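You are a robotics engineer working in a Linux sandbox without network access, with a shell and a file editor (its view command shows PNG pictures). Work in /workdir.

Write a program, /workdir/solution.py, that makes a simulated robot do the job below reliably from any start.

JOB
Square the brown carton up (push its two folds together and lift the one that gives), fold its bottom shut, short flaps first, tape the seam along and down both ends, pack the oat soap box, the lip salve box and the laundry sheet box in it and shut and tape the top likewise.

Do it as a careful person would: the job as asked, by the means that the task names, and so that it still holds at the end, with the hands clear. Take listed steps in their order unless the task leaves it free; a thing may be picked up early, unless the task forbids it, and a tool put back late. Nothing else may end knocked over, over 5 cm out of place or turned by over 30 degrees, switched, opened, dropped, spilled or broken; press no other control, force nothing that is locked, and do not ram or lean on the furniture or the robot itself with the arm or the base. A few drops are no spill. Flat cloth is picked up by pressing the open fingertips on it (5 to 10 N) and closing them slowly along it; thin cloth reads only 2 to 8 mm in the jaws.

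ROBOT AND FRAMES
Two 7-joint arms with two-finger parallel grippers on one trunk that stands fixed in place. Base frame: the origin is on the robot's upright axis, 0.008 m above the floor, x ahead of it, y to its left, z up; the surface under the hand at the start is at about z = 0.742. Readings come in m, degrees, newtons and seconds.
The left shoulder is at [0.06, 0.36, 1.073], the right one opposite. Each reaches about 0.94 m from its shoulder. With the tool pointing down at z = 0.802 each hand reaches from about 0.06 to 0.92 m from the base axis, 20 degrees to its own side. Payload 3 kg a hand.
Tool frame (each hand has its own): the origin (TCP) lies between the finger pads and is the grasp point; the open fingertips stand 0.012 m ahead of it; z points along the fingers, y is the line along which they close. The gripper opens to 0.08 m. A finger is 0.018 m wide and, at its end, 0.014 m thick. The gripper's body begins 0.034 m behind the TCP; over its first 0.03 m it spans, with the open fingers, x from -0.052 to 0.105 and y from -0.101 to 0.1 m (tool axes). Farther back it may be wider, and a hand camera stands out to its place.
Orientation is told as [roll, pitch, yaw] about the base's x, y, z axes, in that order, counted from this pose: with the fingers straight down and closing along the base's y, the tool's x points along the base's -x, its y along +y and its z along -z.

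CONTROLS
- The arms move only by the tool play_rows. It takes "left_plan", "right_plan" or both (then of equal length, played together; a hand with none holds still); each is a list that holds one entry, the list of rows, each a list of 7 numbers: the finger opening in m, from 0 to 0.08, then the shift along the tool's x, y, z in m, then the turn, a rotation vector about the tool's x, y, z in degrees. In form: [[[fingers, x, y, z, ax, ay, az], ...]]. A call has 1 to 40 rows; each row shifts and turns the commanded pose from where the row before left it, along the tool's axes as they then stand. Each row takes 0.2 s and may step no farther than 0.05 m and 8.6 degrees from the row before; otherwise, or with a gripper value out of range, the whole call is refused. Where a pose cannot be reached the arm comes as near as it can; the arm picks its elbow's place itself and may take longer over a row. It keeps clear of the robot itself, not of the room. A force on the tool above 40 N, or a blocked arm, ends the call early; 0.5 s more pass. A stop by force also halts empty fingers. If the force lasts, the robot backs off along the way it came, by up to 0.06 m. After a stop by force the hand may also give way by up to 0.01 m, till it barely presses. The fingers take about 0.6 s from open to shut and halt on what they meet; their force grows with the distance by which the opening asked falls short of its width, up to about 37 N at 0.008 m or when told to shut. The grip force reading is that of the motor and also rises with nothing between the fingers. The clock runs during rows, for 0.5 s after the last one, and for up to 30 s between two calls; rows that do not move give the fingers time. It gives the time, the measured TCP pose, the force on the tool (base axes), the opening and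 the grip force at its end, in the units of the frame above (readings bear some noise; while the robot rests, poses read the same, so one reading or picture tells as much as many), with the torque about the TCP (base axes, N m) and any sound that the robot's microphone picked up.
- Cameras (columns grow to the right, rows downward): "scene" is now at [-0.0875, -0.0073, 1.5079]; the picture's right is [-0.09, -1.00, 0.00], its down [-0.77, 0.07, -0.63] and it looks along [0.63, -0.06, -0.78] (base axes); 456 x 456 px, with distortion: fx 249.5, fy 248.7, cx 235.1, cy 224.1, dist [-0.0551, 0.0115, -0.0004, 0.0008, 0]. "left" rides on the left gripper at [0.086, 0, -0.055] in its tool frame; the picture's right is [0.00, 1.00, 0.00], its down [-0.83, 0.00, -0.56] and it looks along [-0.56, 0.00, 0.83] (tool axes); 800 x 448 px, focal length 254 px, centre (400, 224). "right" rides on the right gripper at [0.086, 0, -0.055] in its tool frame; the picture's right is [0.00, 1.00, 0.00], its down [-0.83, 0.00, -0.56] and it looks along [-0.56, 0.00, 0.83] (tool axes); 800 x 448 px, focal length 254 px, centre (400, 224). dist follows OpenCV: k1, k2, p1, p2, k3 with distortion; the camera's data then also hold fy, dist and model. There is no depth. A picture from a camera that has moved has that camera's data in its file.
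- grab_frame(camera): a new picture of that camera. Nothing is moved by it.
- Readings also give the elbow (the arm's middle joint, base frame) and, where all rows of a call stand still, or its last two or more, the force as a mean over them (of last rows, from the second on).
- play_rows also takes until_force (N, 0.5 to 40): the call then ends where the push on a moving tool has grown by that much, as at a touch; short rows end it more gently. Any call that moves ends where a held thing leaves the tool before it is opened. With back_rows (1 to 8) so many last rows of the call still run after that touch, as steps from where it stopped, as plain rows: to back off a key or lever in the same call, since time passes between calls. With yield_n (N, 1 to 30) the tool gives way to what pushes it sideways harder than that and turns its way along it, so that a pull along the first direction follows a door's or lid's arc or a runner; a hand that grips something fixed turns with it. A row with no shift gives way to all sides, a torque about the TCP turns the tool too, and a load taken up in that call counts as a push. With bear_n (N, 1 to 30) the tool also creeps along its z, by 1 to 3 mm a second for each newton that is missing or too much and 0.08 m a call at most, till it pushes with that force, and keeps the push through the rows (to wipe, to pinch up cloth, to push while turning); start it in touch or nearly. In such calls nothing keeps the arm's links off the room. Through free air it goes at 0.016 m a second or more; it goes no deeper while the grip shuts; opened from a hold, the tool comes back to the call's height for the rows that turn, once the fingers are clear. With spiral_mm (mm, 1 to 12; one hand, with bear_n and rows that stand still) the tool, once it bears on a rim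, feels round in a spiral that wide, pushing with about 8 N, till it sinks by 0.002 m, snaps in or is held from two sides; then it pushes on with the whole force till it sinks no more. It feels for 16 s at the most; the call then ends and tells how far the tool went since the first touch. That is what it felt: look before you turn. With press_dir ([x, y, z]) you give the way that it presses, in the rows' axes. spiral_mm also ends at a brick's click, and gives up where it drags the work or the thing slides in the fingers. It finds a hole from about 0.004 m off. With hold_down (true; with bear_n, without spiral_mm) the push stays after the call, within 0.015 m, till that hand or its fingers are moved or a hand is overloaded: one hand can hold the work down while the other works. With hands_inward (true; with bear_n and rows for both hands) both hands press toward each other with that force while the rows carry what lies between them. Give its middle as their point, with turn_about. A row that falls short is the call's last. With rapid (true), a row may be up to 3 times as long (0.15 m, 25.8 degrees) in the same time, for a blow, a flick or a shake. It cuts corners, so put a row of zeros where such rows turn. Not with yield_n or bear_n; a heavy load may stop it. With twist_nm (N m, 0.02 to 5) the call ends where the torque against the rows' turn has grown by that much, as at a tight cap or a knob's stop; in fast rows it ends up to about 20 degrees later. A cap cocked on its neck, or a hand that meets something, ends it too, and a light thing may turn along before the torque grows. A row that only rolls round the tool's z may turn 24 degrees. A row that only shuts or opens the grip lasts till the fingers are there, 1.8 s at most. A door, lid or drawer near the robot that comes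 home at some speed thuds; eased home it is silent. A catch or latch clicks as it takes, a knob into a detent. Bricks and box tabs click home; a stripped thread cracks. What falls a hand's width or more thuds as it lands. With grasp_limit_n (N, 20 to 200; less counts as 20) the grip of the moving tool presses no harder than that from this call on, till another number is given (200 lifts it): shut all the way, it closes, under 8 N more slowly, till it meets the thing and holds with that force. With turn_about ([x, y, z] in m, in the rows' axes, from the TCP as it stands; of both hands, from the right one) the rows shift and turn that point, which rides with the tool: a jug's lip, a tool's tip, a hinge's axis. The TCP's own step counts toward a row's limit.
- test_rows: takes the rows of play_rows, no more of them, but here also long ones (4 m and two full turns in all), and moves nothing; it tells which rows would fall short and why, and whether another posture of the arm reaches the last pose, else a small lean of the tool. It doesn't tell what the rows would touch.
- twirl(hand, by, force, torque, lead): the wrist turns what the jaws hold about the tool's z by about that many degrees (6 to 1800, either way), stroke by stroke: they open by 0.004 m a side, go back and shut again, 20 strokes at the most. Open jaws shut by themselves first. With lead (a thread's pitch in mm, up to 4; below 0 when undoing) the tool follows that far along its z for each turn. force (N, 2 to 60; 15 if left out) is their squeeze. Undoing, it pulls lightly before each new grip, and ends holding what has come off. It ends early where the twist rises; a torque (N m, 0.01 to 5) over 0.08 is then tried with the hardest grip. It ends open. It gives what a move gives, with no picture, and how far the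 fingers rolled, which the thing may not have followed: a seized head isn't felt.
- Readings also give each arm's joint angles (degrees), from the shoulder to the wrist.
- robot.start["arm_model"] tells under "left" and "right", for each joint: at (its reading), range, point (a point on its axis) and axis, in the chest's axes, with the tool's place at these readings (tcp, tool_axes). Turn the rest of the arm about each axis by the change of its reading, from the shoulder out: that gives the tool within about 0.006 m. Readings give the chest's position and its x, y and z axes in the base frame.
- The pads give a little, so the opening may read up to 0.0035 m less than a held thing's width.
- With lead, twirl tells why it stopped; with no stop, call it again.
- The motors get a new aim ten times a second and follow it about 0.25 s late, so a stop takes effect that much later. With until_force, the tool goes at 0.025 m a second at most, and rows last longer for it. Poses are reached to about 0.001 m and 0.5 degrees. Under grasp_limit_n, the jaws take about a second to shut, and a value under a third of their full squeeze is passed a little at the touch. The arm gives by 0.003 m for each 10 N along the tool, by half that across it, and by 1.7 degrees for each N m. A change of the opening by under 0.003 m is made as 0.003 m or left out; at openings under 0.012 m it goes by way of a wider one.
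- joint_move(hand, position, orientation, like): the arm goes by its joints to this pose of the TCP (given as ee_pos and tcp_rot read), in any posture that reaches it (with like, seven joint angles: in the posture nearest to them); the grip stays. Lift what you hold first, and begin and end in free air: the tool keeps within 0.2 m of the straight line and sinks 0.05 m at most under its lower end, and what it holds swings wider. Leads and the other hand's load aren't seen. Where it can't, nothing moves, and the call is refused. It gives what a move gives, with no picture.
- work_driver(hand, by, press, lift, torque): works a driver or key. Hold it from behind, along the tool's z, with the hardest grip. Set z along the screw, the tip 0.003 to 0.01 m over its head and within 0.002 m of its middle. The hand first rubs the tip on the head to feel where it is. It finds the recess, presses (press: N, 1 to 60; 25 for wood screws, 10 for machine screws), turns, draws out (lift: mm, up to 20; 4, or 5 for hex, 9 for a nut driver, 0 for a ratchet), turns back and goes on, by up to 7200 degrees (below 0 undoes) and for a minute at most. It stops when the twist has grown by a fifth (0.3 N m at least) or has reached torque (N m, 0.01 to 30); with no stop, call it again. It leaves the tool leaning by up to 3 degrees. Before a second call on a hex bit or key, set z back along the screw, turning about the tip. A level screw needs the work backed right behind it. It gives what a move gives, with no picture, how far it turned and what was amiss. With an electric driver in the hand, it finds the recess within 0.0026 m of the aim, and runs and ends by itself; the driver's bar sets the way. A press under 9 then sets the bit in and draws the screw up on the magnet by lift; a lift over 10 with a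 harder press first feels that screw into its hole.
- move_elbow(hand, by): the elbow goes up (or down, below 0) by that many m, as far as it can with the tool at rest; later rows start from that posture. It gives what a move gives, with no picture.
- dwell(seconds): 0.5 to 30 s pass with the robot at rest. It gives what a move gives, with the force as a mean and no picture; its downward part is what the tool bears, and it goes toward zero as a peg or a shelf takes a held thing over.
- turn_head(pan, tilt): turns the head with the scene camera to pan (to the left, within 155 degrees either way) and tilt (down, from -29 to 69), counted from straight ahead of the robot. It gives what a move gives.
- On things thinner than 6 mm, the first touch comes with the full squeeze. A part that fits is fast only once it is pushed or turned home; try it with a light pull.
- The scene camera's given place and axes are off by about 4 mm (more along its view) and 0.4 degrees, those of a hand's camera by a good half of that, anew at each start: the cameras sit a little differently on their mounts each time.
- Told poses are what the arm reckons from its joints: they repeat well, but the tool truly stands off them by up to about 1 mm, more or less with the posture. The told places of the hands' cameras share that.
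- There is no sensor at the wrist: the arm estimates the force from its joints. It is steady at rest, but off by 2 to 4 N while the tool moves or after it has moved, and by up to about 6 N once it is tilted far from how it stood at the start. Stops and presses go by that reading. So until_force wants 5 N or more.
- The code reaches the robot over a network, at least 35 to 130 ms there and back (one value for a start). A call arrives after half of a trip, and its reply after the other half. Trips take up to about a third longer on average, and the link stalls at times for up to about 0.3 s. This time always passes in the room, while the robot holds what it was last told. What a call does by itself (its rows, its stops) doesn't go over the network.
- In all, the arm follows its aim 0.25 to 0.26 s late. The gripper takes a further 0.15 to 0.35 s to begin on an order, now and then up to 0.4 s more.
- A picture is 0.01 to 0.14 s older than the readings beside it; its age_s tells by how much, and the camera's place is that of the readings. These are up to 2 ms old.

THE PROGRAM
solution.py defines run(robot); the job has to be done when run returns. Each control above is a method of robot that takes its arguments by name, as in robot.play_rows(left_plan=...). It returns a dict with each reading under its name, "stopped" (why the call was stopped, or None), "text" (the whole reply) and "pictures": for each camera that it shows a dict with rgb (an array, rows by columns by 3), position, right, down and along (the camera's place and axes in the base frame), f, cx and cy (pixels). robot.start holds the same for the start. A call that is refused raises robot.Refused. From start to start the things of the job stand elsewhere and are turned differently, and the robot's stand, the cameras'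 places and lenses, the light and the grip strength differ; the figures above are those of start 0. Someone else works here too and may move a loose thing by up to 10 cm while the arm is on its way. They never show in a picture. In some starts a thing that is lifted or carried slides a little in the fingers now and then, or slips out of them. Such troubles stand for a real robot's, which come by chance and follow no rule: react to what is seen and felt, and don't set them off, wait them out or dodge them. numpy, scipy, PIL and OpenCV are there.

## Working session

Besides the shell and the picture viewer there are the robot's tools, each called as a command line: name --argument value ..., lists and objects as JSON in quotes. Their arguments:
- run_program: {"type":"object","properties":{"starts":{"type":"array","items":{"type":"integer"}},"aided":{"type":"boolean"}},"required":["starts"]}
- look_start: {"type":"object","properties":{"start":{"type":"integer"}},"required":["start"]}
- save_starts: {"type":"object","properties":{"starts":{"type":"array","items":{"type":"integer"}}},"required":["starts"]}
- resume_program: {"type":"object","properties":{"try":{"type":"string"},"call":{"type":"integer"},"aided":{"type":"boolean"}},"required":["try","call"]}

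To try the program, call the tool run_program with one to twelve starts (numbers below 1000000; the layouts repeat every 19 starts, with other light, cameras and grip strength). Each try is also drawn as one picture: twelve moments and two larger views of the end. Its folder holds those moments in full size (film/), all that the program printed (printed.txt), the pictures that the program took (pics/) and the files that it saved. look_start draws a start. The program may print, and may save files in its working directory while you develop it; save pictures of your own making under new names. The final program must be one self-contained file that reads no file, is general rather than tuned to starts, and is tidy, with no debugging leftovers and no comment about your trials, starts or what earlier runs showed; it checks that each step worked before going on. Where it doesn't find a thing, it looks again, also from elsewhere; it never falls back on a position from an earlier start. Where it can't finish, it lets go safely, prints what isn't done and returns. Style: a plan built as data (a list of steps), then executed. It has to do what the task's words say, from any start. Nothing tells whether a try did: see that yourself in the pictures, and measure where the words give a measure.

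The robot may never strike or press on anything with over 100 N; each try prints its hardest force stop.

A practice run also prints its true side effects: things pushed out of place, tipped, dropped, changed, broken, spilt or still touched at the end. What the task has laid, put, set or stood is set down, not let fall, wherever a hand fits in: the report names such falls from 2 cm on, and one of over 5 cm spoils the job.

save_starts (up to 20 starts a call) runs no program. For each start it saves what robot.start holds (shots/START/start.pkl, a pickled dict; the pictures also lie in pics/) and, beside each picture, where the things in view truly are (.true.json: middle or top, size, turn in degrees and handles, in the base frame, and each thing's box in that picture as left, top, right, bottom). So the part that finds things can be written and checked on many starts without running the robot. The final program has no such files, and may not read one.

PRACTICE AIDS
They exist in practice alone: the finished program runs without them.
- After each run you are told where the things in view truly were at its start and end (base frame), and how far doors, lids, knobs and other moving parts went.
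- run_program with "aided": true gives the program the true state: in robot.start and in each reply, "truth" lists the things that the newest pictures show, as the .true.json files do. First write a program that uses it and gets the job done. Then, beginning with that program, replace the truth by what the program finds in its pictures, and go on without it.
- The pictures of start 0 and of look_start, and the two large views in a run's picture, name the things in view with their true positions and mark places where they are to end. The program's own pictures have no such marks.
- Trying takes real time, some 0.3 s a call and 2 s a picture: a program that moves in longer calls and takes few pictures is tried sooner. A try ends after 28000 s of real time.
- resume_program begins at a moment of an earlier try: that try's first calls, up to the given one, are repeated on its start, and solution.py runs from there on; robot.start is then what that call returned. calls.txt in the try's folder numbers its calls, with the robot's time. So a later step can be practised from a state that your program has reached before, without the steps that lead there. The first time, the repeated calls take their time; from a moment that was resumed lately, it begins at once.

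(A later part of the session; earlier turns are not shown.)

```bash
cd /workdir && ls -la . src dev && cat src/a_base.py src/b_arms.py
```

```text
.:
total 5488
drwxr-xr-x  8 agent agent    4096 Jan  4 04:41 .
drwxr-xr-x 22 root  root     4096 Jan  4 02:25 ..
drwxr-xr-x  2 agent agent    4096 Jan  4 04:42 dev
-rw-r--r--  1 agent agent     339 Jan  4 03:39 ed.py
-rwxr-xr-x  1 agent agent     421 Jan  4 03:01 last.sh
-rwxr-xr-x  1 agent agent     115 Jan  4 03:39 lg.sh
-rw-r--r--  1 agent agent 1297782 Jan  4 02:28 m_r.png
-rw-r--r--  1 agent agent 4208822 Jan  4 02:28 m_scene.png
-rw-r--r--  1 agent agent     895 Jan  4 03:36 mk.py
-rw-r--r--  1 agent agent     857 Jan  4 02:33 mont.py
-rwxr-xr-x  1 agent agent     162 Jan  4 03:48 pic.sh
drwxr-xr-x  2 agent agent    4096 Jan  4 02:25 pics
drwxr-xr-x 34 agent agent    4096 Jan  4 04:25 runs
drwxr-xr-x 40 agent agent    4096 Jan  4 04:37 shots
-rw-r--r--  1 agent agent     352 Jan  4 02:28 show.py
-rw-r--r--  1 agent agent   46775 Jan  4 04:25 solution.py
drwxr-xr-x  2 agent agent    4096 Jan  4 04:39 src
drwxr-xr-x  3 agent agent    4096 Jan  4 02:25 start0

dev:
total 196
drwxr-xr-x 2 agent agent  4096 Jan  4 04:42 .
drwxr-xr-x 8 agent agent  4096 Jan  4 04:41 ..
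-rw-r--r-- 1 agent agent  1399 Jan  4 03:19 common.py
-rw-r--r-- 1 agent agent 20208 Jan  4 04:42 db.pkl
-rw-r--r-- 1 agent agent  3868 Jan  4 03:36 dbg.py
-rw-r--r-- 1 agent agent  1294 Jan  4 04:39 draw.py
-rw-r--r-- 1 agent agent   958 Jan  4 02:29 e1.py
-rw-r--r-- 1 agent agent  1178 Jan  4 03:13 e10.py
-rw-r--r-- 1 agent agent  1118 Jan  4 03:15 e11.py
-rw-r--r-- 1 agent agent   950 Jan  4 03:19 e12.py
-rw-r--r-- 1 agent agent  1614 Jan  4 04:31 e13.py
-rw-r--r-- 1 agent agent   493 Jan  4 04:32 e14.py
-rw-r--r-- 1 agent agent  1470 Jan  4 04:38 e15.py
-rw-r--r-- 1 agent agent  1481 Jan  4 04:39 e16.py
-rw-r--r-- 1 agent agent   476 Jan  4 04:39 e17.py
-rw-r--r-- 1 agent agent  1182 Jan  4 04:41 e18.py
-rw-r--r-- 1 agent agent  1032 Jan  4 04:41 e19.py
-rw-r--r-- 1 agent agent  1303 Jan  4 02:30 e2.py
-rw-r--r-- 1 agent agent  1540 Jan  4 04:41 e20.py
-rw-r--r-- 1 agent agent  1345 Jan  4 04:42 e21.py
-rw-r--r-- 1 agent agent  1322 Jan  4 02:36 e3.py
-rw-r--r-- 1 agent agent  1217 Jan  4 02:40 e4.py
-rw-r--r-- 1 agent agent   755 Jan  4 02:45 e5.py
-rw-r--r-- 1 agent agent  1716 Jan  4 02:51 e6.py
-rw-r--r-- 1 agent agent  2940 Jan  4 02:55 e7.py
-rw-r--r-- 1 agent agent  2486 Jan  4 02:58 e8.py
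-rw-r--r-- 1 agent agent  2985 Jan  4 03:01 e9.py
-rw-r--r-- 1 agent agent  2192 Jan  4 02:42 kin.py
-rw-r--r-- 1 agent agent   433 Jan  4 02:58 lay.py
-rw-r--r-- 1 agent agent  5423 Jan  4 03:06 lib0.py
-rw-r--r-- 1 agent agent   270 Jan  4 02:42 off.py
-rw-r--r-- 1 agent agent   355 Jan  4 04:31 off2.py
-rw-r--r-- 1 agent agent 18232 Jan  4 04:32 reach.pkl
-rw-r--r-- 1 agent agent  1074 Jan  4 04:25 run_truth.py
-rw-r--r-- 1 agent agent   846 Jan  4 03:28 st.py
-rw-r--r-- 1 agent agent  1036 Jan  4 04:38 tr.py
-rw-r--r-- 1 agent agent   433 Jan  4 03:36 truth_eyes.py
-rw-r--r-- 1 agent agent   409 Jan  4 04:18 tweak.py
-rw-r--r-- 1 agent agent  1703 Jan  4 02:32 vis.py
-rw-r--r-- 1 agent agent  1020 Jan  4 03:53 x1.py

src:
total 68
drwxr-xr-x 2 agent agent  4096 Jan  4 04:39 .
drwxr-xr-x 8 agent agent  4096 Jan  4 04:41 ..
-rw-r--r-- 1 agent agent  4503 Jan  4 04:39 a_base.py
-rw-r--r-- 1 agent agent 10159 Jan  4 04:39 b_arms.py
-rw-r--r-- 1 agent agent 10277 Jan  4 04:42 c_things.py
-rw-r--r-- 1 agent agent 15743 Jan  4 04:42 d_eyes.py
-rw-r--r-- 1 agent agent 11300 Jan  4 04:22 f_steps.py
"""Squares up a flat carton, shuts and tapes its bottom, packs three boxes, shuts and tapes its top.

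Lengths are in metres, angles in degrees, places in the base frame. PLAN, at the end, lists the steps.
"""
import re
from contextlib import suppress
from dataclasses import dataclass, field, replace
from itertools import product
from typing import NamedTuple

import cv2
import numpy as np
from scipy import ndimage
from scipy.spatial.transform import Rotation

# ---------------------------------------------------------------- geometry

UP = np.array([0.0, 0.0, 1.0])
FINGERS_DOWN = np.diag([-1.0, 1.0, -1.0])


def sin(angle):
    return np.sin(np.radians(angle))


def cos(angle):
    return np.cos(np.radians(angle))


def norm(vector):
    return np.linalg.norm(vector, axis=-1)


def unit(vector):
    return vector / np.maximum(norm(vector), 1e-12)[..., None]


def level(angle):
    """The level unit vector of this azimuth."""
    return np.array([cos(angle), sin(angle), 0.0])


def azimuth(vector):
    return np.degrees(np.arctan2(vector[1], vector[0]))


def wrap(angle, around=0.0, period=360.0):
    return (angle - around + period / 2) % period - period / 2 + around


def turn(axis, angle):
    return Rotation.from_rotvec(np.asarray(axis) * angle, degrees=True).as_matrix()


def turn_between(axes, other):
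    """Rotation vector from one orientation to another, in the first one's axes."""
    return Rotation.from_matrix(axes.T @ other).as_rotvec(degrees=True)


def tool_axes(pointing, camera_side):
    z = unit(pointing)
    x = unit(camera_side - z * (camera_side @ z))
    return np.column_stack([x, np.cross(z, x), z])


def leaning(back, side, angle):
    """Tool axes of a hand that points against `back` and leans to `side`, its camera's side."""
    return tool_axes(-back * cos(angle) - side * sin(angle), side * cos(angle) - back * sin(angle))


def sweep(first, last, step):
    return np.linspace(first, last, int(np.ceil(abs(last - first) / step)) + 1)


class Pose(NamedTuple):
    """Place, orientation and finger opening of a hand."""
    place: np.ndarray
    axes: np.ndarray
    opening: float

    def moved(self, shift):
        return self._replace(place=self.place + shift)

    def opened(self, opening):
        return self._replace(opening=opening)


def tip_pose(point, axes, opening, normal):
    """The pose whose fingertips touch, at `point`, a surface with this normal."""
    return Pose(point + 0.009 * abs(axes[:, 0] @ normal) * normal - 0.012 * axes[:, 2], axes, opening)


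def subdivide(start, goal, count):
    """Poses in even steps from `start` (left out) to `goal`."""
    spin = turn_between(start.axes, goal.axes)
    return [Pose(start.place + (goal.place - start.place) * share, start.axes @ turn(spin, share), goal.opening)
            for share in np.arange(1, count + 1) / count]


def steps_between(start, goal, shift, angle):
    needed = max(norm(goal.place - start.place) / shift, norm(turn_between(start.axes, goal.axes)) / angle)
    return max(1, int(np.ceil(needed - 1e-6)))


def tilt_and_yaw(axes):
    """Splits an orientation into a yaw with the fingers down and a tilt (rotation vector) after it."""
    tilt = unit(np.cross(-UP, axes[:, 2])) * np.degrees(np.arccos(np.clip(-axes[2, 2], -1, 1)))
    return tilt, azimuth(-(turn(tilt, -1) @ axes)[:, 0])


# A shape is an array of blocks; a block is its middle and the three vectors from there to its faces.
CORNERS = np.array([(1, *signs) for signs in product((-1, 1), repeat=3)], float)


def within(shape, points):
    """Each point in the axes of each block, and the blocks' half sizes."""
    return (points - shape[:, :1]) @ unit(shape[:, 1:]).transpose(0, 2, 1), norm(shape[:, 1:])[:, None]


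def edge_points(shape, spacing):
    """Points along the blocks' edges: the block's index, the weights of its four rows, the edge's axis."""
    index, weights, axis = [], [], []
    for (i, block), k in product(enumerate(shape), (1, 2, 3)):
        count = max(1, round(2 * norm(block[k]) / spacing))
        along = np.repeat(CORNERS[CORNERS[:, k] > 0], count, 0)
        along[:, k] = np.tile((2 * np.arange(count) + 1) / count - 1, 4)
        weights.append(along)
        index += [i] * len(along)
        axis += [k] * len(along)
    return np.array(index), np.vstack(weights), np.array(axis)


def points_of(shape, index, weights):
    return np.einsum("nk,nkd->nd", weights, shape[index])


class Trouble(Exception):
    """A step did not go as it should."""


# ---------------------------------------------------------------- arms

HANDS = ("left", "right")
SHOULDER = {"left": np.array([0.06, 0.36, 1.073]), "right": np.array([0.06, -0.36, 1.073])}


def from_shoulder(hand, place):
    """The level vector from a shoulder to a place."""
    return (place - SHOULDER[hand]) * [1, 1, 0]


def hand_shape(pose):
    """Fingertips, finger links, palm, motor, the wrist's grip, wrist and, last, the camera."""
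    side = pose.opening / 2
    parts = [((0, sign * (side + 0.007), -0.002), (0.009, 0.007, 0.014)) for sign in (-1, 1)]
    parts += [((0, sign * (side + 0.017), -0.026), (0.011, 0.015, 0.012)) for sign in (-1, 1)]
    parts += [((0, 0, -0.07), (0.028, 0.102, 0.036)), ((-0.04, 0, -0.065), (0.012, 0.03, 0.018)),
              ((-0.055, 0, -0.13), (0.033, 0.03, 0.02)), ((0, 0, -0.2), (0.046, 0.046, 0.094)),
              ((0.087, 0, -0.075), (0.018, 0.024, 0.025))]
    return np.array([[pose.place + pose.axes @ middle, *(pose.axes * half).T] for middle, half in parts])


class Kinematics:
    """Model of one arm, to tell beforehand how far a path stays from the joints' ends."""

    def __init__(self, model, chest):
        self.zero = np.radians(model["at"])
        self.low, self.high = np.radians(model["range"]).T
        self.points = np.array(model["point"]) + chest
        self.axes = unit(np.array(model["axis"], float))
        self.tcp = np.array(model["tcp"]) + chest
        self.tool = Rotation.from_matrix(np.array(model["tool_axes"]).T).as_matrix()
        self.cross = np.array([np.cross(np.eye(3), axis) for axis in self.axes])

    def forward(self, joints):
        """Tool place and axes, joint points and joint axes for a batch of postures."""
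        spin, shift = np.tile(np.eye(3), (len(joints), 1, 1)), np.zeros((len(joints), 3))
        points, axes = [], []
        for i, cross in enumerate(self.cross):
            points.append(spin @ self.points[i] + shift)
            axes.append(spin @ self.axes[i])
            angle = (joints[:, i] - self.zero[i])[:, None, None]
            spin = spin @ (np.eye(3) + np.sin(angle) * cross + (1 - np.cos(angle)) * (cross @ cross))
            shift = points[-1] - spin @ self.points[i]
        return spin @ self.tcp + shift, spin @ self.tool, np.stack(points, 1), np.stack(axes, 1)

    def solve(self, pose, joints, rounds):
        """Brings a batch of postures to the pose; gives them and their margins (below 0: falls short)."""
        middle, half = (self.low + self.high) / 2, (self.high - self.low) / 2
        for remaining in range(rounds, -1, -1):
            place, tool, points, axes = self.forward(joints)
            twist = Rotation.from_matrix(pose.axes @ tool.transpose(0, 2, 1)).as_rotvec()
            error = np.hstack([pose.place - place, 0.3 * twist])[..., None]
            if not remaining:
                break
            transposed = np.concatenate([np.cross(axes, place[:, None] - points), 0.3 * axes], 2)
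            jacobian = transposed.transpose(0, 2, 1)
            ease = (-0.1 * ((joints - middle) / half) ** 5 * (remaining > 4))[..., None]
            damped = jacobian @ transposed + 2e-4 * np.eye(6)
            step = (ease + transposed @ np.linalg.solve(damped, error - jacobian @ ease))[..., 0]
            step /= np.maximum(1, np.abs(step).max(1, keepdims=True) / 0.4)
            joints = np.clip(joints + step, self.low, self.high)
        miss = norm(error[..., 0])
        margin = np.degrees(np.minimum(joints - self.low, self.high - joints).min(1))
        margin = np.minimum(margin, (np.degrees(joints[:, 3]) - 30) * 0.6)  # the elbow is straight near 30
        margin = np.minimum(margin, (points[:, 3, 2] - 1.0) * 300)  # and has to stay above the work
        return joints, np.where(miss < 0.002, margin, -1000 * miss)

    def margin(self, path, joints=None):
        """Least margin along a path, from the given posture or else from the best one."""
        if joints is None:
            seeds = np.random.default_rng(0).uniform(self.low, self.high, (24, 7)) * [0.35, 0.6, 0.35, 1, 1, 1, 1]
            seeds[:, 1] = np.abs(seeds[:, 1])
            joints, least = self.solve(path[0], seeds, 45)
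        else:
            joints, least = np.radians([joints]), np.inf
        for start, goal in zip(path, path[1:]):
            for pose in subdivide(start, goal, steps_between(start, goal, 0.05, 12)):
                joints, margin = self.solve(pose, joints, 8)
                least = np.minimum(least, margin)
        return float(np.max(least))


class Arms:
    """Moves the hands through poses given in the base frame."""

    def __init__(self, robot):
        self.robot = robot
        self.reading = robot.start
        chest = np.array(robot.start["chest position"])
        self.model = {hand: Kinematics(robot.start["arm_model"][hand], chest) for hand in HANDS}
        self.aim = {hand: self.pose(hand) for hand in HANDS}
        self.heard = []

    def pose(self, hand):
        axes = Rotation.from_euler("xyz", self.reading[hand + "_tcp_rot"], degrees=True).as_matrix()
        return Pose(np.array(self.reading[hand + "_ee_pos"]), axes @ FINGERS_DOWN, self.opening(hand))

    def opening(self, hand):
        return float(np.clip(self.reading[hand + "_width"], 0, 0.08))

    def force(self, hand):
        return np.array(self.reading[hand + "_wrist_force"])

    def wait(self, seconds):
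        self.reading = self.robot.dwell(seconds=seconds)

    def straighten(self, hand):
        """Undoes the sideways drift of an elbow, which would bring it into the other arm's way."""
        joints, pose = self.reading[hand + "_joint angles"], self.aim[hand]
        if abs(joints[2]) > 25:
            swing = azimuth(from_shoulder(hand, pose.place)) * (1 if hand == "right" else -1)
            angles = Rotation.from_matrix(pose.axes @ FINGERS_DOWN).as_euler("xyz", degrees=True)
            with suppress(self.robot.Refused):
                self.reading = self.robot.joint_move(hand=hand, position=pose.place.tolist(), orientation=angles.tolist(),
                                                     like=[float(swing), 0, 0, joints[3], 0, 75, joints[6]])

    def rows(self, hand, poses):
        rows = []
        for pose in poses:
            last, self.aim[hand] = self.aim[hand], pose
            shift = last.axes.T @ (pose.place - last.place)
            rows.append([float(pose.opening), *shift.tolist(), *turn_between(last.axes, pose.axes).tolist()])
        return rows

    def move(self, paths, step=0.04, angle=8.0, jolts=0, **options):
        """Moves hands in step through their poses; tells whether a touch that was asked for ended it.

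        It takes the way up again after so many `jolts`: brief stops by force, as on a card's edge.
        """
        paths = {hand: path if isinstance(path, list) else [path] for hand, path in paths.items()}
        tracks = {hand: [self.aim[hand]] for hand in paths}
        for i in range(max(map(len, paths.values()))):
            goals = {hand: path[min(i, len(path) - 1)] for hand, path in paths.items()}
            count = max(steps_between(tracks[hand][-1], goals[hand], step, angle) for hand in paths)
            for hand in paths:
                tracks[hand] += subdivide(tracks[hand][-1], goals[hand], count)
        for first in range(1, max(map(len, tracks.values())), 40):
            plans = {hand + "_plan": [self.rows(hand, tracks[hand][first:first + 40])] for hand in paths}
            self.reading = self.robot.play_rows(**plans, **options)
            text, stopped = self.reading["text"], self.reading["stopped"]
            self.heard += [line for line in text.splitlines() if line.startswith("heard")]
            short = [hand for hand in paths if hand + " hand out of reach" in text]
            for hand in paths if stopped else short:
                self.aim[hand] = self.pose(hand).opened(self.aim[hand].opening)
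            if stopped and "as was asked" in stopped:
                return True
            row = re.search(r"row (\d+)", stopped or "")
            if row and jolts:
                again = max(1, first + int(row.group(1)) - 4)
                return self.move({hand: tracks[hand][again:] for hand in paths}, step, angle, jolts - 1, **options)
            if stopped or short:
                raise Trouble(stopped or f"the {short[0]} hand could not reach its pose")
        return False

    def shift(self, shifts, **options):
        return self.move({hand: self.aim[hand].moved(shift) for hand, shift in shifts.items()}, **options)

    def grip(self, hand, opening, **options):
        self.move({hand: self.aim[hand].opened(opening)}, **options)
        return self.opening(hand)

    def route(self, hand, goal, height):
        """Way to a pose: up to `height`, across with the wrist turned the way that it can go, and down."""
        def above(pose):
            out = from_shoulder(hand, pose.place)
            wrist = norm(from_shoulder(hand, pose.place - 0.21 * pose.axes[:, 2]))
            rise = max(0.0, height - pose.place[2])
            return pose.moved(rise * UP - unit(out) * np.clip(wrist - 0.72, 0, rise / 3))

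        start = self.aim[hand]
        first, last = above(start), above(goal)
        (tilt, yaw), (end_tilt, end_yaw) = tilt_and_yaw(start.axes), tilt_and_yaw(goal.axes)
        short_way = wrap(end_yaw - yaw)
        routes = []
        for spin in (short_way, short_way - np.copysign(360, short_way)):
            across = [Pose(first.place + (last.place - first.place) * share,
                           turn(tilt + (end_tilt - tilt) * share, 1) @ turn(UP, yaw + spin * share) @ FINGERS_DOWN,
                           goal.opening) for share in np.linspace(0, 1, 7)[1:]]
            path = [first, *across, goal]
            routes.append((self.model[hand].margin([start, *path], self.reading[hand + "_joint angles"]), path))
            if routes[-1][0] > 15:
                break
        return max(routes, key=lambda route: route[0])[1]

    def travel(self, goals, height, **options):
        self.move({hand: self.route(hand, goal, height) for hand, goal in goals.items()}, **options)
```

```bash
cd /workdir && cat src/c_things.py
```

```text
# ---------------------------------------------------------------- the things of the job

CARD = 0.0036
HALF_LENGTH, HALF_WIDTH = 0.11, 0.0747  # the carton's inside
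FLAP = 0.076
LONG_HINGE, SHORT_HINGE = 0.051, 0.0465  # from the walls' middle
BOX_SIZES = {"oat soap box": (0.088, 0.055, 0.032),
             "lip salve box": (0.075, 0.050, 0.022),
             "laundry sheet box": (0.105, 0.052, 0.030)}
TRAY_FLOOR = 0.004
HANDLE_WIDTH, HANDLE_HEIGHT = 0.022, 0.029
ROLLER = np.array([-0.179, -0.033, 0.0])  # the tape gun's roller, in the axes of the hand that holds it
ROLLER_RADIUS = 0.012
PAD_LEAN = 14  # fingers that lean more than this meet the card with their slippery shells, not their pads


@dataclass(frozen=True)
class Thing:
    """Something on the table: the point under it and the azimuth of its `ahead` axis."""
    foot: np.ndarray
    heading: float

    @property
    def ahead(self):
        return level(self.heading)

    @property
    def right(self):
        return level(self.heading - 90)

    def point(self, right=0.0, ahead=0.0, up=0.0):
        return self.foot + right * self.right + ahead * self.ahead + up * UP

    def block(self, middle, size, twist=0):
        axes = np.array([level(self.heading + twist - 90), level(self.heading + twist), UP])
        return [self.point(*middle), *(axes * np.array(size)[:, None] / 2)]

    def varied(self, change):
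        """The thing moved by x, y, z and turned."""
        return replace(self, foot=self.foot + change[:3], heading=self.heading + change[3])


@dataclass(frozen=True)
class Box(Thing):
    size: tuple  # along `ahead`, along `right`, upward

    def shape(self):
        length, width, height = self.size
        return np.array([self.block((0, 0, height / 2), (width, length, height))])


@dataclass(frozen=True)
class Gun(Thing):
    """Lies on its side; `foot` is under the place where it is gripped, `ahead` is toward the roller."""

    def shape(self):
        """Its handle and its roll of tape."""
        roll = [self.block((-0.026, 0.075, 0.029), (0.108, 0.029, 0.048), twist) for twist in range(0, 180, 30)]
        return np.array([self.block((0, -0.051, HANDLE_HEIGHT), (0.019, 0.128, 0.026)), *roll])

    def nose(self):
        return np.array([self.block((0.01, 0.155, 0.029), (0.03, 0.09, 0.058), -45)])


@dataclass(frozen=True)
class Carton(Thing):
    """Its long walls run along `right`. Lying, its bottom flaps point against `ahead`."""
    stance: str  # "lying" on a long wall, "inverted" or "upright"
    corner: float = 90.0  # angle between the walls
    flaps: tuple = (0.0, 0.0, 0.0, 0.0)  # the upper ones, folded inward: left, right, near, far

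    @property
    def middle(self):
        """Height of the walls' middle when it stands."""
        return LONG_HINGE + (FLAP if self.stance == "inverted" else CARD / 2)

    @property
    def lid(self):
        """Height of the shut flaps' upper face."""
        return self.middle + LONG_HINGE + CARD / 2

    def middle_point(self):
        if self.stance == "lying":
            return self.point(HALF_WIDTH * cos(self.corner), 0, CARD + HALF_WIDTH * sin(self.corner))
        return self.point(up=self.middle)

    def shape(self):
        """For each side its wall, its upper and its lower flap."""
        u, centre = self.right, self.middle_point()
        tube, across = (-self.ahead, UP) if self.stance == "lying" else (UP, self.ahead)
        short, end = u * cos(self.corner) + across * sin(self.corner), u * sin(self.corner) - across * cos(self.corner)
        sides = [(sign * HALF_LENGTH * u, sign * end, HALF_WIDTH * short, SHORT_HINGE) for sign in (-1, 1)]
        sides += [(sign * HALF_WIDTH * short, sign * across, HALF_LENGTH * u, LONG_HINGE) for sign in (-1, 1)]
        blocks = []
        for (offset, out, span, hinge), upper in zip(sides, self.flaps):
            wall = centre + offset + CARD / 2 * out
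            blocks.append([wall, span, hinge * tube, CARD / 2 * out])
            for way, angle in ((tube, upper), (-tube, 90 if self.stance == "upright" else 0)):
                half = FLAP / 2 * (way * cos(angle) - out * sin(angle))
                blocks.append([wall + hinge * way + half, span, half, CARD / 2 * (out * cos(angle) + way * sin(angle))])
        return np.array(blocks)

    def varied(self, change):
        """Further entries of `change` are for the corner and the flaps."""
        return replace(super().varied(change), corner=self.corner + change[4], flaps=tuple(self.flaps + change[5:]))


# ---------------------------------------------------------------- poses of the hands at these things

def fold_poses(carton, corner, press):
    """Both hands' fingertips at the two folds of the lying carton, each `press` past its fold."""
    u = carton.right
    give_way = max(0.0, 0.036 - 0.068 * cos(corner) / sin(corner))  # the rising wall nears the left palm
    left = carton.point(-HALF_LENGTH + press - give_way, up=CARD + 0.0008)
    right = carton.point(HALF_LENGTH, up=CARD) + (2 * HALF_WIDTH - press) * (u * cos(corner) + UP * sin(corner))
    left_axes, right_axes = leaning(UP, -u, 8), leaning(UP, -u, -12)
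    return {"left": Pose(left - left_axes @ [-0.009, 0, 0.012], left_axes, 0.06),
            "right": Pose(right - right_axes @ [0.009, 0, 0.012], right_axes, 0.05)}


def stand_up_path(carton, spot, slant):
    """Left hand pinching the lying carton's upper bottom flap, then tipping it up onto `spot`."""
    u, v = carton.right, carton.ahead
    half_wall = HALF_WIDTH * (u * cos(carton.corner) + UP * sin(carton.corner))
    middle = carton.point(up=CARD) + half_wall
    grip = half_wall + CARD / 2 * UP - (LONG_HINGE + 0.056) * v
    axes = tool_axes(v * cos(slant) + u * sin(slant), -u)
    path = [Pose(middle + grip, axes, 0.0)]
    for tip in sweep(0, 90, 10):
        spin = turn(UP, (spot.heading - carton.heading) * tip / 90) @ turn(-u, tip)
        place = middle + (spot.foot - middle) * [1, 1, 0] * tip / 90
        rise = (middle - carton.foot)[2] * (cos(tip) - 1) + (LONG_HINGE + FLAP) * sin(tip) + 0.045
        path.append(Pose(place + rise * UP + spin @ grip, spin @ axes, 0.0))
    return path + [path[-1].moved(-0.044 * UP)]


def short_flap_poses(carton, angles, gap=0.0):
    """Each hand's inner finger on the outside of its short flap, the two folded by these angles."""
    leans = np.interp(angles[0], [110, 140], [28, 12]), np.interp(angles[1], [30, 90], [-10, 0])
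    poses = {}
    for hand, out, angle, lean in zip(HANDS, (-carton.right, carton.right), angles, leans):
        axes = tool_axes(-UP * cos(lean) - out * sin(lean), -carton.ahead)
        inward = UP * sin(lean) - out * cos(lean)
        along, normal = UP * cos(angle) - out * sin(angle), out * cos(angle) + UP * sin(angle)
        tip = (carton.point(up=carton.middle + SHORT_HINGE) + HALF_LENGTH * out
               + np.interp(angle, [0, 60], [0.062, 0.04]) * along
               + (CARD / 2 + gap + 0.007 * abs(inward @ normal)) * normal)
        poses[hand] = Pose(tip - 0.047 * inward - 0.012 * axes[:, 2], axes, 0.08)
    return poses


def long_flap_poses(carton, angle, radius, face=1):
    """Both hands' fingertips on the outer (face 1) or inner (face -1) side of the long flaps."""
    poses = {}
    lean = np.interp(angle, [-60, 0], [35, 15]) if face > 0 else np.interp(angle, [-60, 0], [15, 8])
    for hand, out in (("left", carton.ahead), ("right", -carton.ahead)):
        along, normal = UP * cos(angle) - out * sin(angle), face * (out * cos(angle) + UP * sin(angle))
        hinge = carton.point(up=carton.middle + LONG_HINGE) + (HALF_WIDTH + CARD / 2) * out
        poses[hand] = tip_pose(hinge + radius * along + CARD / 2 * normal, leaning(UP, out, lean), 0.07, normal)
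    return poses


def slide_poses(carton, press):
    """Fingertips on both long walls, to slide and turn the carton on the table."""
    return {hand: tip_pose(carton.point(up=carton.middle) + (HALF_WIDTH + CARD - press) * out,
                           leaning(UP, out, 38), 0.08, out)
            for hand, out in (("left", carton.ahead), ("right", -carton.ahead))}


def roll_poses(carton, height, press, roll):
    """Pads pressing on the long walls: the right hand rolls the carton, the left one is its pivot."""
    v = carton.ahead
    reach = HALF_WIDTH + CARD - press
    rolled = leaning(-v, turn(v, roll) @ -UP, -PAD_LEAN * cos(roll))
    return {"left": tip_pose(carton.point(0, reach, height - 0.007), leaning(v, UP, PAD_LEAN), 0.0, v),
            "right": tip_pose(carton.point(0, -reach, height), rolled, 0.08, -v)}


def straddle_pose(carton, depth):
    """Left hand with a finger on each long flap, near the end where the tape comes last."""
    return tip_pose(carton.point(-0.07, up=carton.lid - depth), leaning(UP, carton.right, -25), 0.06, UP)


def steady_pose(carton, depth, lean):
    """Left hand on the far flap's outer part, out of the gun's way."""
    return tip_pose(carton.point(0, 0.058, carton.lid - depth), leaning(UP, carton.ahead, lean), 0.08, UP)


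def gun_grip_pose(gun):
    return Pose(gun.point(up=HANDLE_HEIGHT), turn(UP, gun.heading) @ FINGERS_DOWN, 0.0)


def roller_pose(carton, along, height, pitch):
    """Right hand with the gun's roller in the seam's plane, the handle raised by `pitch`."""
    axes = tool_axes(carton.ahead, UP * sin(pitch) - carton.right * cos(pitch))
    return Pose(carton.point(along, up=carton.lid + height) - axes @ ROLLER, axes, 0.0)


def box_pose(box, side, opening=0.0):
    """A hand at the box's top, tilted so that its camera, to `side` along the box, clears the carton's rim."""
    return Pose(box.point(0, side * 0.004, box.size[2] - 0.002), leaning(UP, side * box.ahead, -18), opening)


def view_pose(target, side, distance, height):
    """Puts a hand's camera `distance` to this side of the target, which it then sees clear of its fingers."""
    eye = np.append((target + distance * level(side))[:2], height)
    lean = np.degrees(np.arctan2(distance, height - target[2])) - 20
    axes = leaning(UP, level(side), lean)
    return Pose(eye - axes @ [0.086, 0, -0.055], axes, 0.08)


def together(poses):
    """Turns a list of poses for both hands into a path for each."""
    return {hand: [pair[hand] for pair in poses] for hand in HANDS}
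```

```bash
cd /workdir && cat src/d_eyes.py
```

```text
# ---------------------------------------------------------------- seeing

class Colour(NamedTuple):
    """Hue, saturation and brightness, each as the four corners of a trapezoid."""
    hue: tuple
    saturation: tuple
    value: tuple = (0.05, 0.3, 1.0, 1.1)


BROWN = Colour((8, 20, 38, 50), (0.2, 0.5, 1.0, 1.1))
DARK = Colour((-181, -180, 180, 181), (-0.1, 0.0, 1.0, 1.1), (-0.1, 0.0, 0.12, 0.45))
RED = Colour((-20, -8, 12, 20), (0.45, 0.65, 1.0, 1.1))
RED_TO_ORANGE = Colour((-20, -8, 34, 42), (0.42, 0.7, 1.0, 1.1))
BOX_COLOURS = {"oat soap box": Colour((32, 42, 58, 68), (0.35, 0.7, 1.0, 1.1)),
               "lip salve box": Colour((-55, -40, 2, 16), (0.15, 0.3, 0.52, 0.66)),
               "laundry sheet box": Colour((190, 205, 238, 255), (0.15, 0.42, 1.0, 1.1))}


class Pads(NamedTuple):
    """The dark pads of a hand's fingertips."""
    hand: Pose

    def shape(self):
        place, axes, opening = self.hand
        parts = ((0.0045, 0.001, (0.009, 0.004, 0.007)), (-0.0003, 0.0015, (0.0058, 0.001, 0.0065)))
        return np.array([[place + axes @ [0.0008, sign * (opening / 2 + out), ahead], *(axes * half).T]
                         for sign in (-1, 1) for out, ahead, half in parts])

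    def varied(self, change):
        return Pads(self.hand.moved(change))


class View:
    """A picture with its camera's data; what the hands hide is left out."""

    def __init__(self, picture, hands):
        self.place = np.array(picture["position"])
        self.axes = np.array([picture["right"], picture["down"], picture["along"]])
        self.focal = np.array([picture["f"], picture.get("fy", picture["f"])])
        self.centre = np.array([picture["cx"], picture["cy"]]) - 0.5
        self.lens = picture.get("dist", np.zeros(5))
        rgb = cv2.GaussianBlur(picture["rgb"].astype(np.float32), (0, 0), 0.8)
        self.hsv = cv2.cvtColor(rgb / 255, cv2.COLOR_RGB2HSV)
        red, green, blue = np.log(rgb + 15).transpose(2, 0, 1)
        self.tones = np.dstack([(red + green + blue) / 3, 2.5 * (red - green), 2.5 * (green - blue)])
        self.clear = np.ones(rgb.shape[:2], np.uint8)
        for corners in CORNERS @ hands:
            if self.depth(corners).min() > 0.02:
                cv2.fillConvexPoly(self.clear, cv2.convexHull(self.project(corners).astype(np.int32)), 0)
        self.clear = cv2.erode(self.clear, np.ones((21, 21), np.uint8), borderValue=0)
        self.matches = {}

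    def depth(self, points):
        return (points - self.place) @ self.axes[2]

    def project(self, points):
        local = (points - self.place) @ self.axes.T
        flat = np.clip(local[..., :2] / np.maximum(local[..., 2:], 0.01), -6, 6)
        radius = np.minimum((flat ** 2).sum(-1, keepdims=True), 3)
        return self.centre + self.focal * flat * (1 + radius * (self.lens[0] + radius * self.lens[1]))

    @staticmethod
    def sample(image, pixels):
        """Values of an image at a two-dimensional array of pixels."""
        return cv2.remap(image, pixels.astype(np.float32), None, cv2.INTER_LINEAR)

    def match(self, colour):
        """How well each pixel has this colour, from 0 to 1."""
        if colour not in self.matches:
            hue, saturation, value = self.hsv.transpose(2, 0, 1)
            self.matches[colour] = (np.interp(wrap(hue, np.mean(colour.hue)), colour.hue, [0, 1, 1, 0])
                                    * np.interp(saturation, colour.saturation, [0, 1, 1, 0])
                                    * np.interp(value, colour.value, [0, 1, 1, 0])).astype(np.float32)
        return self.matches[colour]

    def tally(self, shape, colour):
        """Of the shape's silhouette and of a band round it: how much has the colour, how much is in view."""
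        pixels = self.project(CORNERS @ shape) / 2
        low, high = pixels.min((0, 1)), pixels.max((0, 1))
        band = int(np.clip(0.06 * norm(high - low), 2, 10))
        left, top = np.maximum(low.astype(int) - band, 0)
        right, bottom = np.maximum(high.astype(int) + band + 2, 0)
        window = np.s_[2 * top:2 * bottom:2, 2 * left:2 * right:2]
        clear, match = self.clear[window], self.match(colour)[window]
        if not clear.size or self.depth(shape[:, 0]).max() < 0.03:
            return np.zeros((2, 2))
        inside = np.zeros(clear.shape, np.uint8)
        for corners in ((pixels - (left, top)) * 16).astype(np.int32):
            cv2.fillConvexPoly(inside, cv2.convexHull(corners), 1, shift=4)
        around = cv2.dilate(inside, np.ones((2 * band + 1,) * 2, np.uint8)) - inside
        return np.array([(match[mask].sum(), mask.sum()) for mask in (inside & clear > 0, around & clear > 0)])

    def edges(self, shape):
        """The points of the blocks' outlines that are in view: index, weights, pixel, and the normal there."""
        spacing = min(0.012, norm(shape[:, 1:]).max() / 6)
        index, weights, axis = edge_points(shape, spacing)
        points, along = points_of(shape, index, weights), shape[index, axis]
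        facing = np.sign(np.einsum("nkd,nd->nk", shape[index, 1:], self.place - points) * weights[:, 1:])
        facing[np.arange(len(axis)), axis - 1] = 0
        keep = (facing.sum(1) == 0) & (norm(along) > spacing / 3)
        index, weights, points, along = index[keep], weights[keep], points[keep], unit(along[keep])
        (ends, half), (eye, _) = within(shape, points), within(shape, self.place[None])
        limits = np.array([(sign * (half + 0.001) - eye) / (ends - eye + 1e-12) for sign in (-1, 1)])
        enter, leave = limits.min(0).max(-1), limits.max(0).min(-1)
        hidden = (enter < np.minimum(leave, 1)) & (leave > 0) & (np.arange(len(shape))[:, None] != index)
        pixels = self.project(points)
        normals = unit(self.project(points + 0.001 * along) - pixels)[:, ::-1] * [1, -1]
        keep = ~hidden.any(0) & (self.depth(points) > 0.03) & (self.sample(self.clear, pixels[None])[0] > 0)
        return index[keep], weights[keep], pixels[keep], normals[keep]

    def steps(self, pixels, normals, reach):
        """Strength of the picture's edges at whole pixels along each normal, out to `reach` either way."""
        if not len(pixels):
            return np.zeros((0, 2 * reach + 1))
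        line = pixels[:, None] + np.arange(-reach - 1, reach + 2)[:, None] * normals[:, None]
        aside = normals[:, None, ::-1] * [1, -1]
        tones = sum(self.sample(self.tones, line + offset * aside) for offset in (-2, 0, 2)) / 3
        return norm(tones[:, 2:] - tones[:, :-2])


def contrast(views, shape, colour):
    """How much more of the colour lies within the shape's silhouette than round it."""
    (inside, area), (around, band) = sum(view.tally(shape, colour) for view in views)
    return inside / (area + 5) - around / (band + 1)


def climb(views, thing, colour, steps):
    """Shifts the thing by ever smaller steps to where its silhouette fits best."""
    best = contrast(views, thing.shape(), colour)
    for scale in (1, 0.4, 0.15):
        moves = [sign * scale * move for move in np.diag(steps) if move.any() for sign in (-1, 1)]
        for _ in range(8):
            before = best
            for move in moves:
                other = thing.varied(move)
                score = contrast(views, other.shape(), colour)
                if score > best:
                    thing, best = other, score
            if best < before + 0.002:
                break
    return thing


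def edge_support(views, thing):
    """For each point of the outline that is in view, how clearly the pictures show an edge there."""
    shape = thing.shape()
    steps = np.vstack([view.steps(*view.edges(shape)[2:], 4) for view in views])
    peak = steps[:, 3:6].max(1)
    return np.clip(peak / 0.15, 0, 1) * (peak / (steps.max(1) + 1e-6)) ** 2


def refine(views, thing, spread, reaches=(7, 5, 3, 3)):
    """Fits the outline to the pictures' edges; `spread` tells how unsure each figure of the thing is."""
    freedoms = np.array([move for move in np.diag(spread) if move.any()])
    first, change = thing, np.zeros(len(freedoms))
    for reach in reaches:
        shape, nudged = thing.shape(), [thing.varied(0.01 * move).shape() for move in freedoms]
        offsets = np.arange(-reach, reach + 1)
        slopes, misses, trusts = [], [], []
        for view in views:
            index, weights, pixels, normals = view.edges(shape)
            steps = view.steps(pixels, normals, reach + 1)
            crests = (steps[:, 1:-1] >= steps[:, :-2]) & (steps[:, 1:-1] > steps[:, 2:])
            best = np.argmax(steps[:, 1:-1] * crests * np.exp(-(offsets / reach) ** 2), 1)
            rows = np.arange(len(best))
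            before, peak, after = (steps[rows, best + k] for k in range(3))
            misses.append(offsets[best] + np.clip((after - before) / (4 * peak - 2 * (after + before) + 1e-6), -1, 1))
            trusts.append(np.clip(peak / 0.3, 0, 1) ** 2 * crests[rows, best])
            slopes.append([100 * ((view.project(points_of(other, index, weights)) - pixels) * normals).sum(1)
                           for other in nudged])
        slope, trust = np.hstack(slopes), np.hstack(trusts)
        miss = np.hstack(misses) + change @ slope
        for _ in range(5):
            weighted = slope * trust / (1 + (3 * (miss - change @ slope) / reach) ** 2)
            change = np.linalg.solve(weighted @ slope.T + 4 * np.eye(len(change)), weighted @ miss)
        thing = first.varied(change @ freedoms)
    return thing


def blobs(views, colour, middle, reach, size):
    """The likeliest places, level with `middle` and within `reach` of it, of a patch of this colour and size."""
    ticks = np.arange(-reach, reach, 0.008)
    grid = middle + np.stack(np.meshgrid(ticks, ticks, [0]), -1)[:, :, 0]
    seen = [view.sample(view.clear, view.project(grid)) * (view.depth(grid) > 0.03) for view in views]
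    match = sum(view.sample(view.match(colour), view.project(grid)) * clear for view, clear in zip(views, seen))
    match = match / np.maximum(sum(seen), 1)
    patch = ndimage.gaussian_filter(match, size / 0.03) - 0.5 * ndimage.gaussian_filter(match, size / 0.012)
    peaks = (patch == ndimage.maximum_filter(patch, 7)) & (patch > max(0.03, 0.4 * patch.max()))
    return grid[peaks][np.argsort(-patch[peaks])][:4]


def quality(views, thing, colour):
    """Above 1 where the pictures bear the thing out."""
    support = edge_support(views, thing)
    return min(contrast(views, thing.shape(), colour) / 0.28, support.sum() / (len(support) + 2) / 0.68)


def search(views, guesses, colour, fit):
    """Fits the likeliest guesses; gives the best fit, or None where even that is poor."""
    likeliest = sorted(guesses, key=lambda guess: -contrast(views, guess.shape(), colour))[:4]
    fits = [thing for thing in map(fit, likeliest) if quality(views, thing, colour) > 1]
    return max(fits, default=None,
               key=lambda thing: contrast(views, thing.shape(), colour) + edge_support(views, thing).mean())


def scatter(views, thing, middle, colour, reach, headings):
    """Guesses: the thing with its `middle` on each likely patch within reach, at each of these headings."""
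    size = np.ptp((CORNERS @ thing.shape())[..., :2], axis=(0, 1)).min()
    return [replace(thing, foot=place + turn(UP, heading - thing.heading) @ (thing.foot - middle), heading=heading)
            for place in blobs(views, colour, middle, reach, size) for heading in headings]


def find_carton(views, carton, reach, height=0.0, corner=2.0, flaps=(0, 0, 0, 0)):
    """Looks within `reach` of the given carton; the other figures tell how far it may differ from that one."""
    def fit(guess):
        steps = [0.015, 0.015, 0, 6, corner / 2 * (corner > 5), 0, 0, flaps[2] / 2, flaps[3] / 2]
        guess = refine(views, climb(views, guess, BROWN, steps), [0.01, 0.01, height, 4, corner, 0, 0, *flaps[2:]])
        for i in np.flatnonzero(flaps):
            tries = [guess.varied(np.eye(9)[5 + i] * angle) for angle in sweep(-flaps[i], flaps[i], 2.5)]
            guess = max(tries, key=lambda other: (edge_support(views, other) - 0.55).sum())
        return refine(views, guess, [0.005, 0.005, height, 2, corner, *np.minimum(flaps, 4)], (3, 3))

    headings = carton.heading + np.arange(-80, 90, 20)
    return (search(views, [carton], BROWN, fit)
            or search(views, scatter(views, carton, carton.middle_point(), BROWN, reach, headings), BROWN, fit))


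def find_gun(views, gun, reach):
    def fit(guess):
        return refine(views, climb(views, guess, RED_TO_ORANGE, [0.01, 0.01, 0, 6]), [0.01, 0.01, 0, 4])

    guesses = scatter(views, gun, gun.point(-0.026, 0.075, 0.054), RED, reach, range(-180, 180, 15))
    return search(views, [gun, *guesses], RED_TO_ORANGE, fit)


def find_box(views, box, colour, reach, sizes):
    """`sizes` are the ways in which it may lie."""
    def fit(guess):
        return refine(views, climb(views, guess, colour, [0.006, 0.006, 0, 8]), [0.01, 0.01, 0, 5], (4, 3, 3))

    guesses = [guess for size in sizes
               for guess in scatter(views, replace(box, size=size), box.point(up=size[2]), colour, reach, range(0, 180, 20))]
    return search(views, [box, *guesses], colour, fit)


def find_table_edge(views, carton):
    """The near edge of the table under the flat carton, with `ahead` pointing onto the table."""
    middle = carton.point(HALF_WIDTH)
    beside = np.array([[middle + 0.2 * side * carton.right + ahead * carton.ahead
                        for side in (-1, 1) for ahead in np.linspace(-0.15, 0.15, 30)]])
    likeness = []
    for view in views:
        pixels = view.project(beside)
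        tones = view.sample(view.tones, pixels)[view.sample(view.clear, pixels) > 0]
        likeness.append(np.exp(-(norm(view.tones - np.median(tones, 0)) / 0.5) ** 2) if len(tones) else 0 * view.clear)
    offsets, edges = np.arange(-0.45, -0.05, 0.004), []
    for heading in range(-30, 31):
        grid = middle + offsets[:, None, None] * level(heading) + np.linspace(-0.4, 0.4, 41)[:, None] * level(heading + 90)
        rise, count = 0, 20
        for view, like in zip(views, likeness):
            like, clear = (view.sample(image, view.project(grid)) for image in (like, view.clear))
            both = clear[4:] & clear[:-4]
            rise, count = rise + ((like[4:] - like[:-4]) * both).sum(1), count + both.sum(1)
        best = np.argmax(rise / count)
        edges.append(((rise / count)[best], Thing(middle + offsets[best + 2] * level(heading), heading)))
    strength, edge = max(edges, key=lambda found: found[0])
    return edge if strength > 0.15 else None


class Eyes:
    """Takes pictures, and learns from the fingertips in them how each hand's camera sits on its mount."""

    def __init__(self, arms):
        self.arms = arms
        self.offsets = {hand: [] for hand in HANDS}

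    def views(self, *cameras):
        hands = np.vstack([hand_shape(self.arms.pose(hand)) for hand in HANDS])
        views = []
        for camera in cameras:
            picture = self.arms.robot.grab_frame(camera=camera)["pictures"][camera]
            views.append(View(picture, hands))
            if camera in HANDS:
                views[-1].place -= self.offset(camera, picture)
        return views

    def offset(self, hand, picture):
        pose, offsets = self.arms.pose(hand), self.offsets[hand]
        if pose.opening > 0.075 and len(offsets) < 5:
            views = [View(picture, np.zeros((0, 4, 3)))]
            pads = refine(views, climb(views, Pads(pose), DARK, [0.003] * 3), [0.003] * 3)
            if edge_support(views, pads).mean() > 0.86:
                offsets.append((pads.hand.place - pose.place) @ pose.axes)
        return pose.axes @ np.median(offsets, 0) if offsets else 0.0
```

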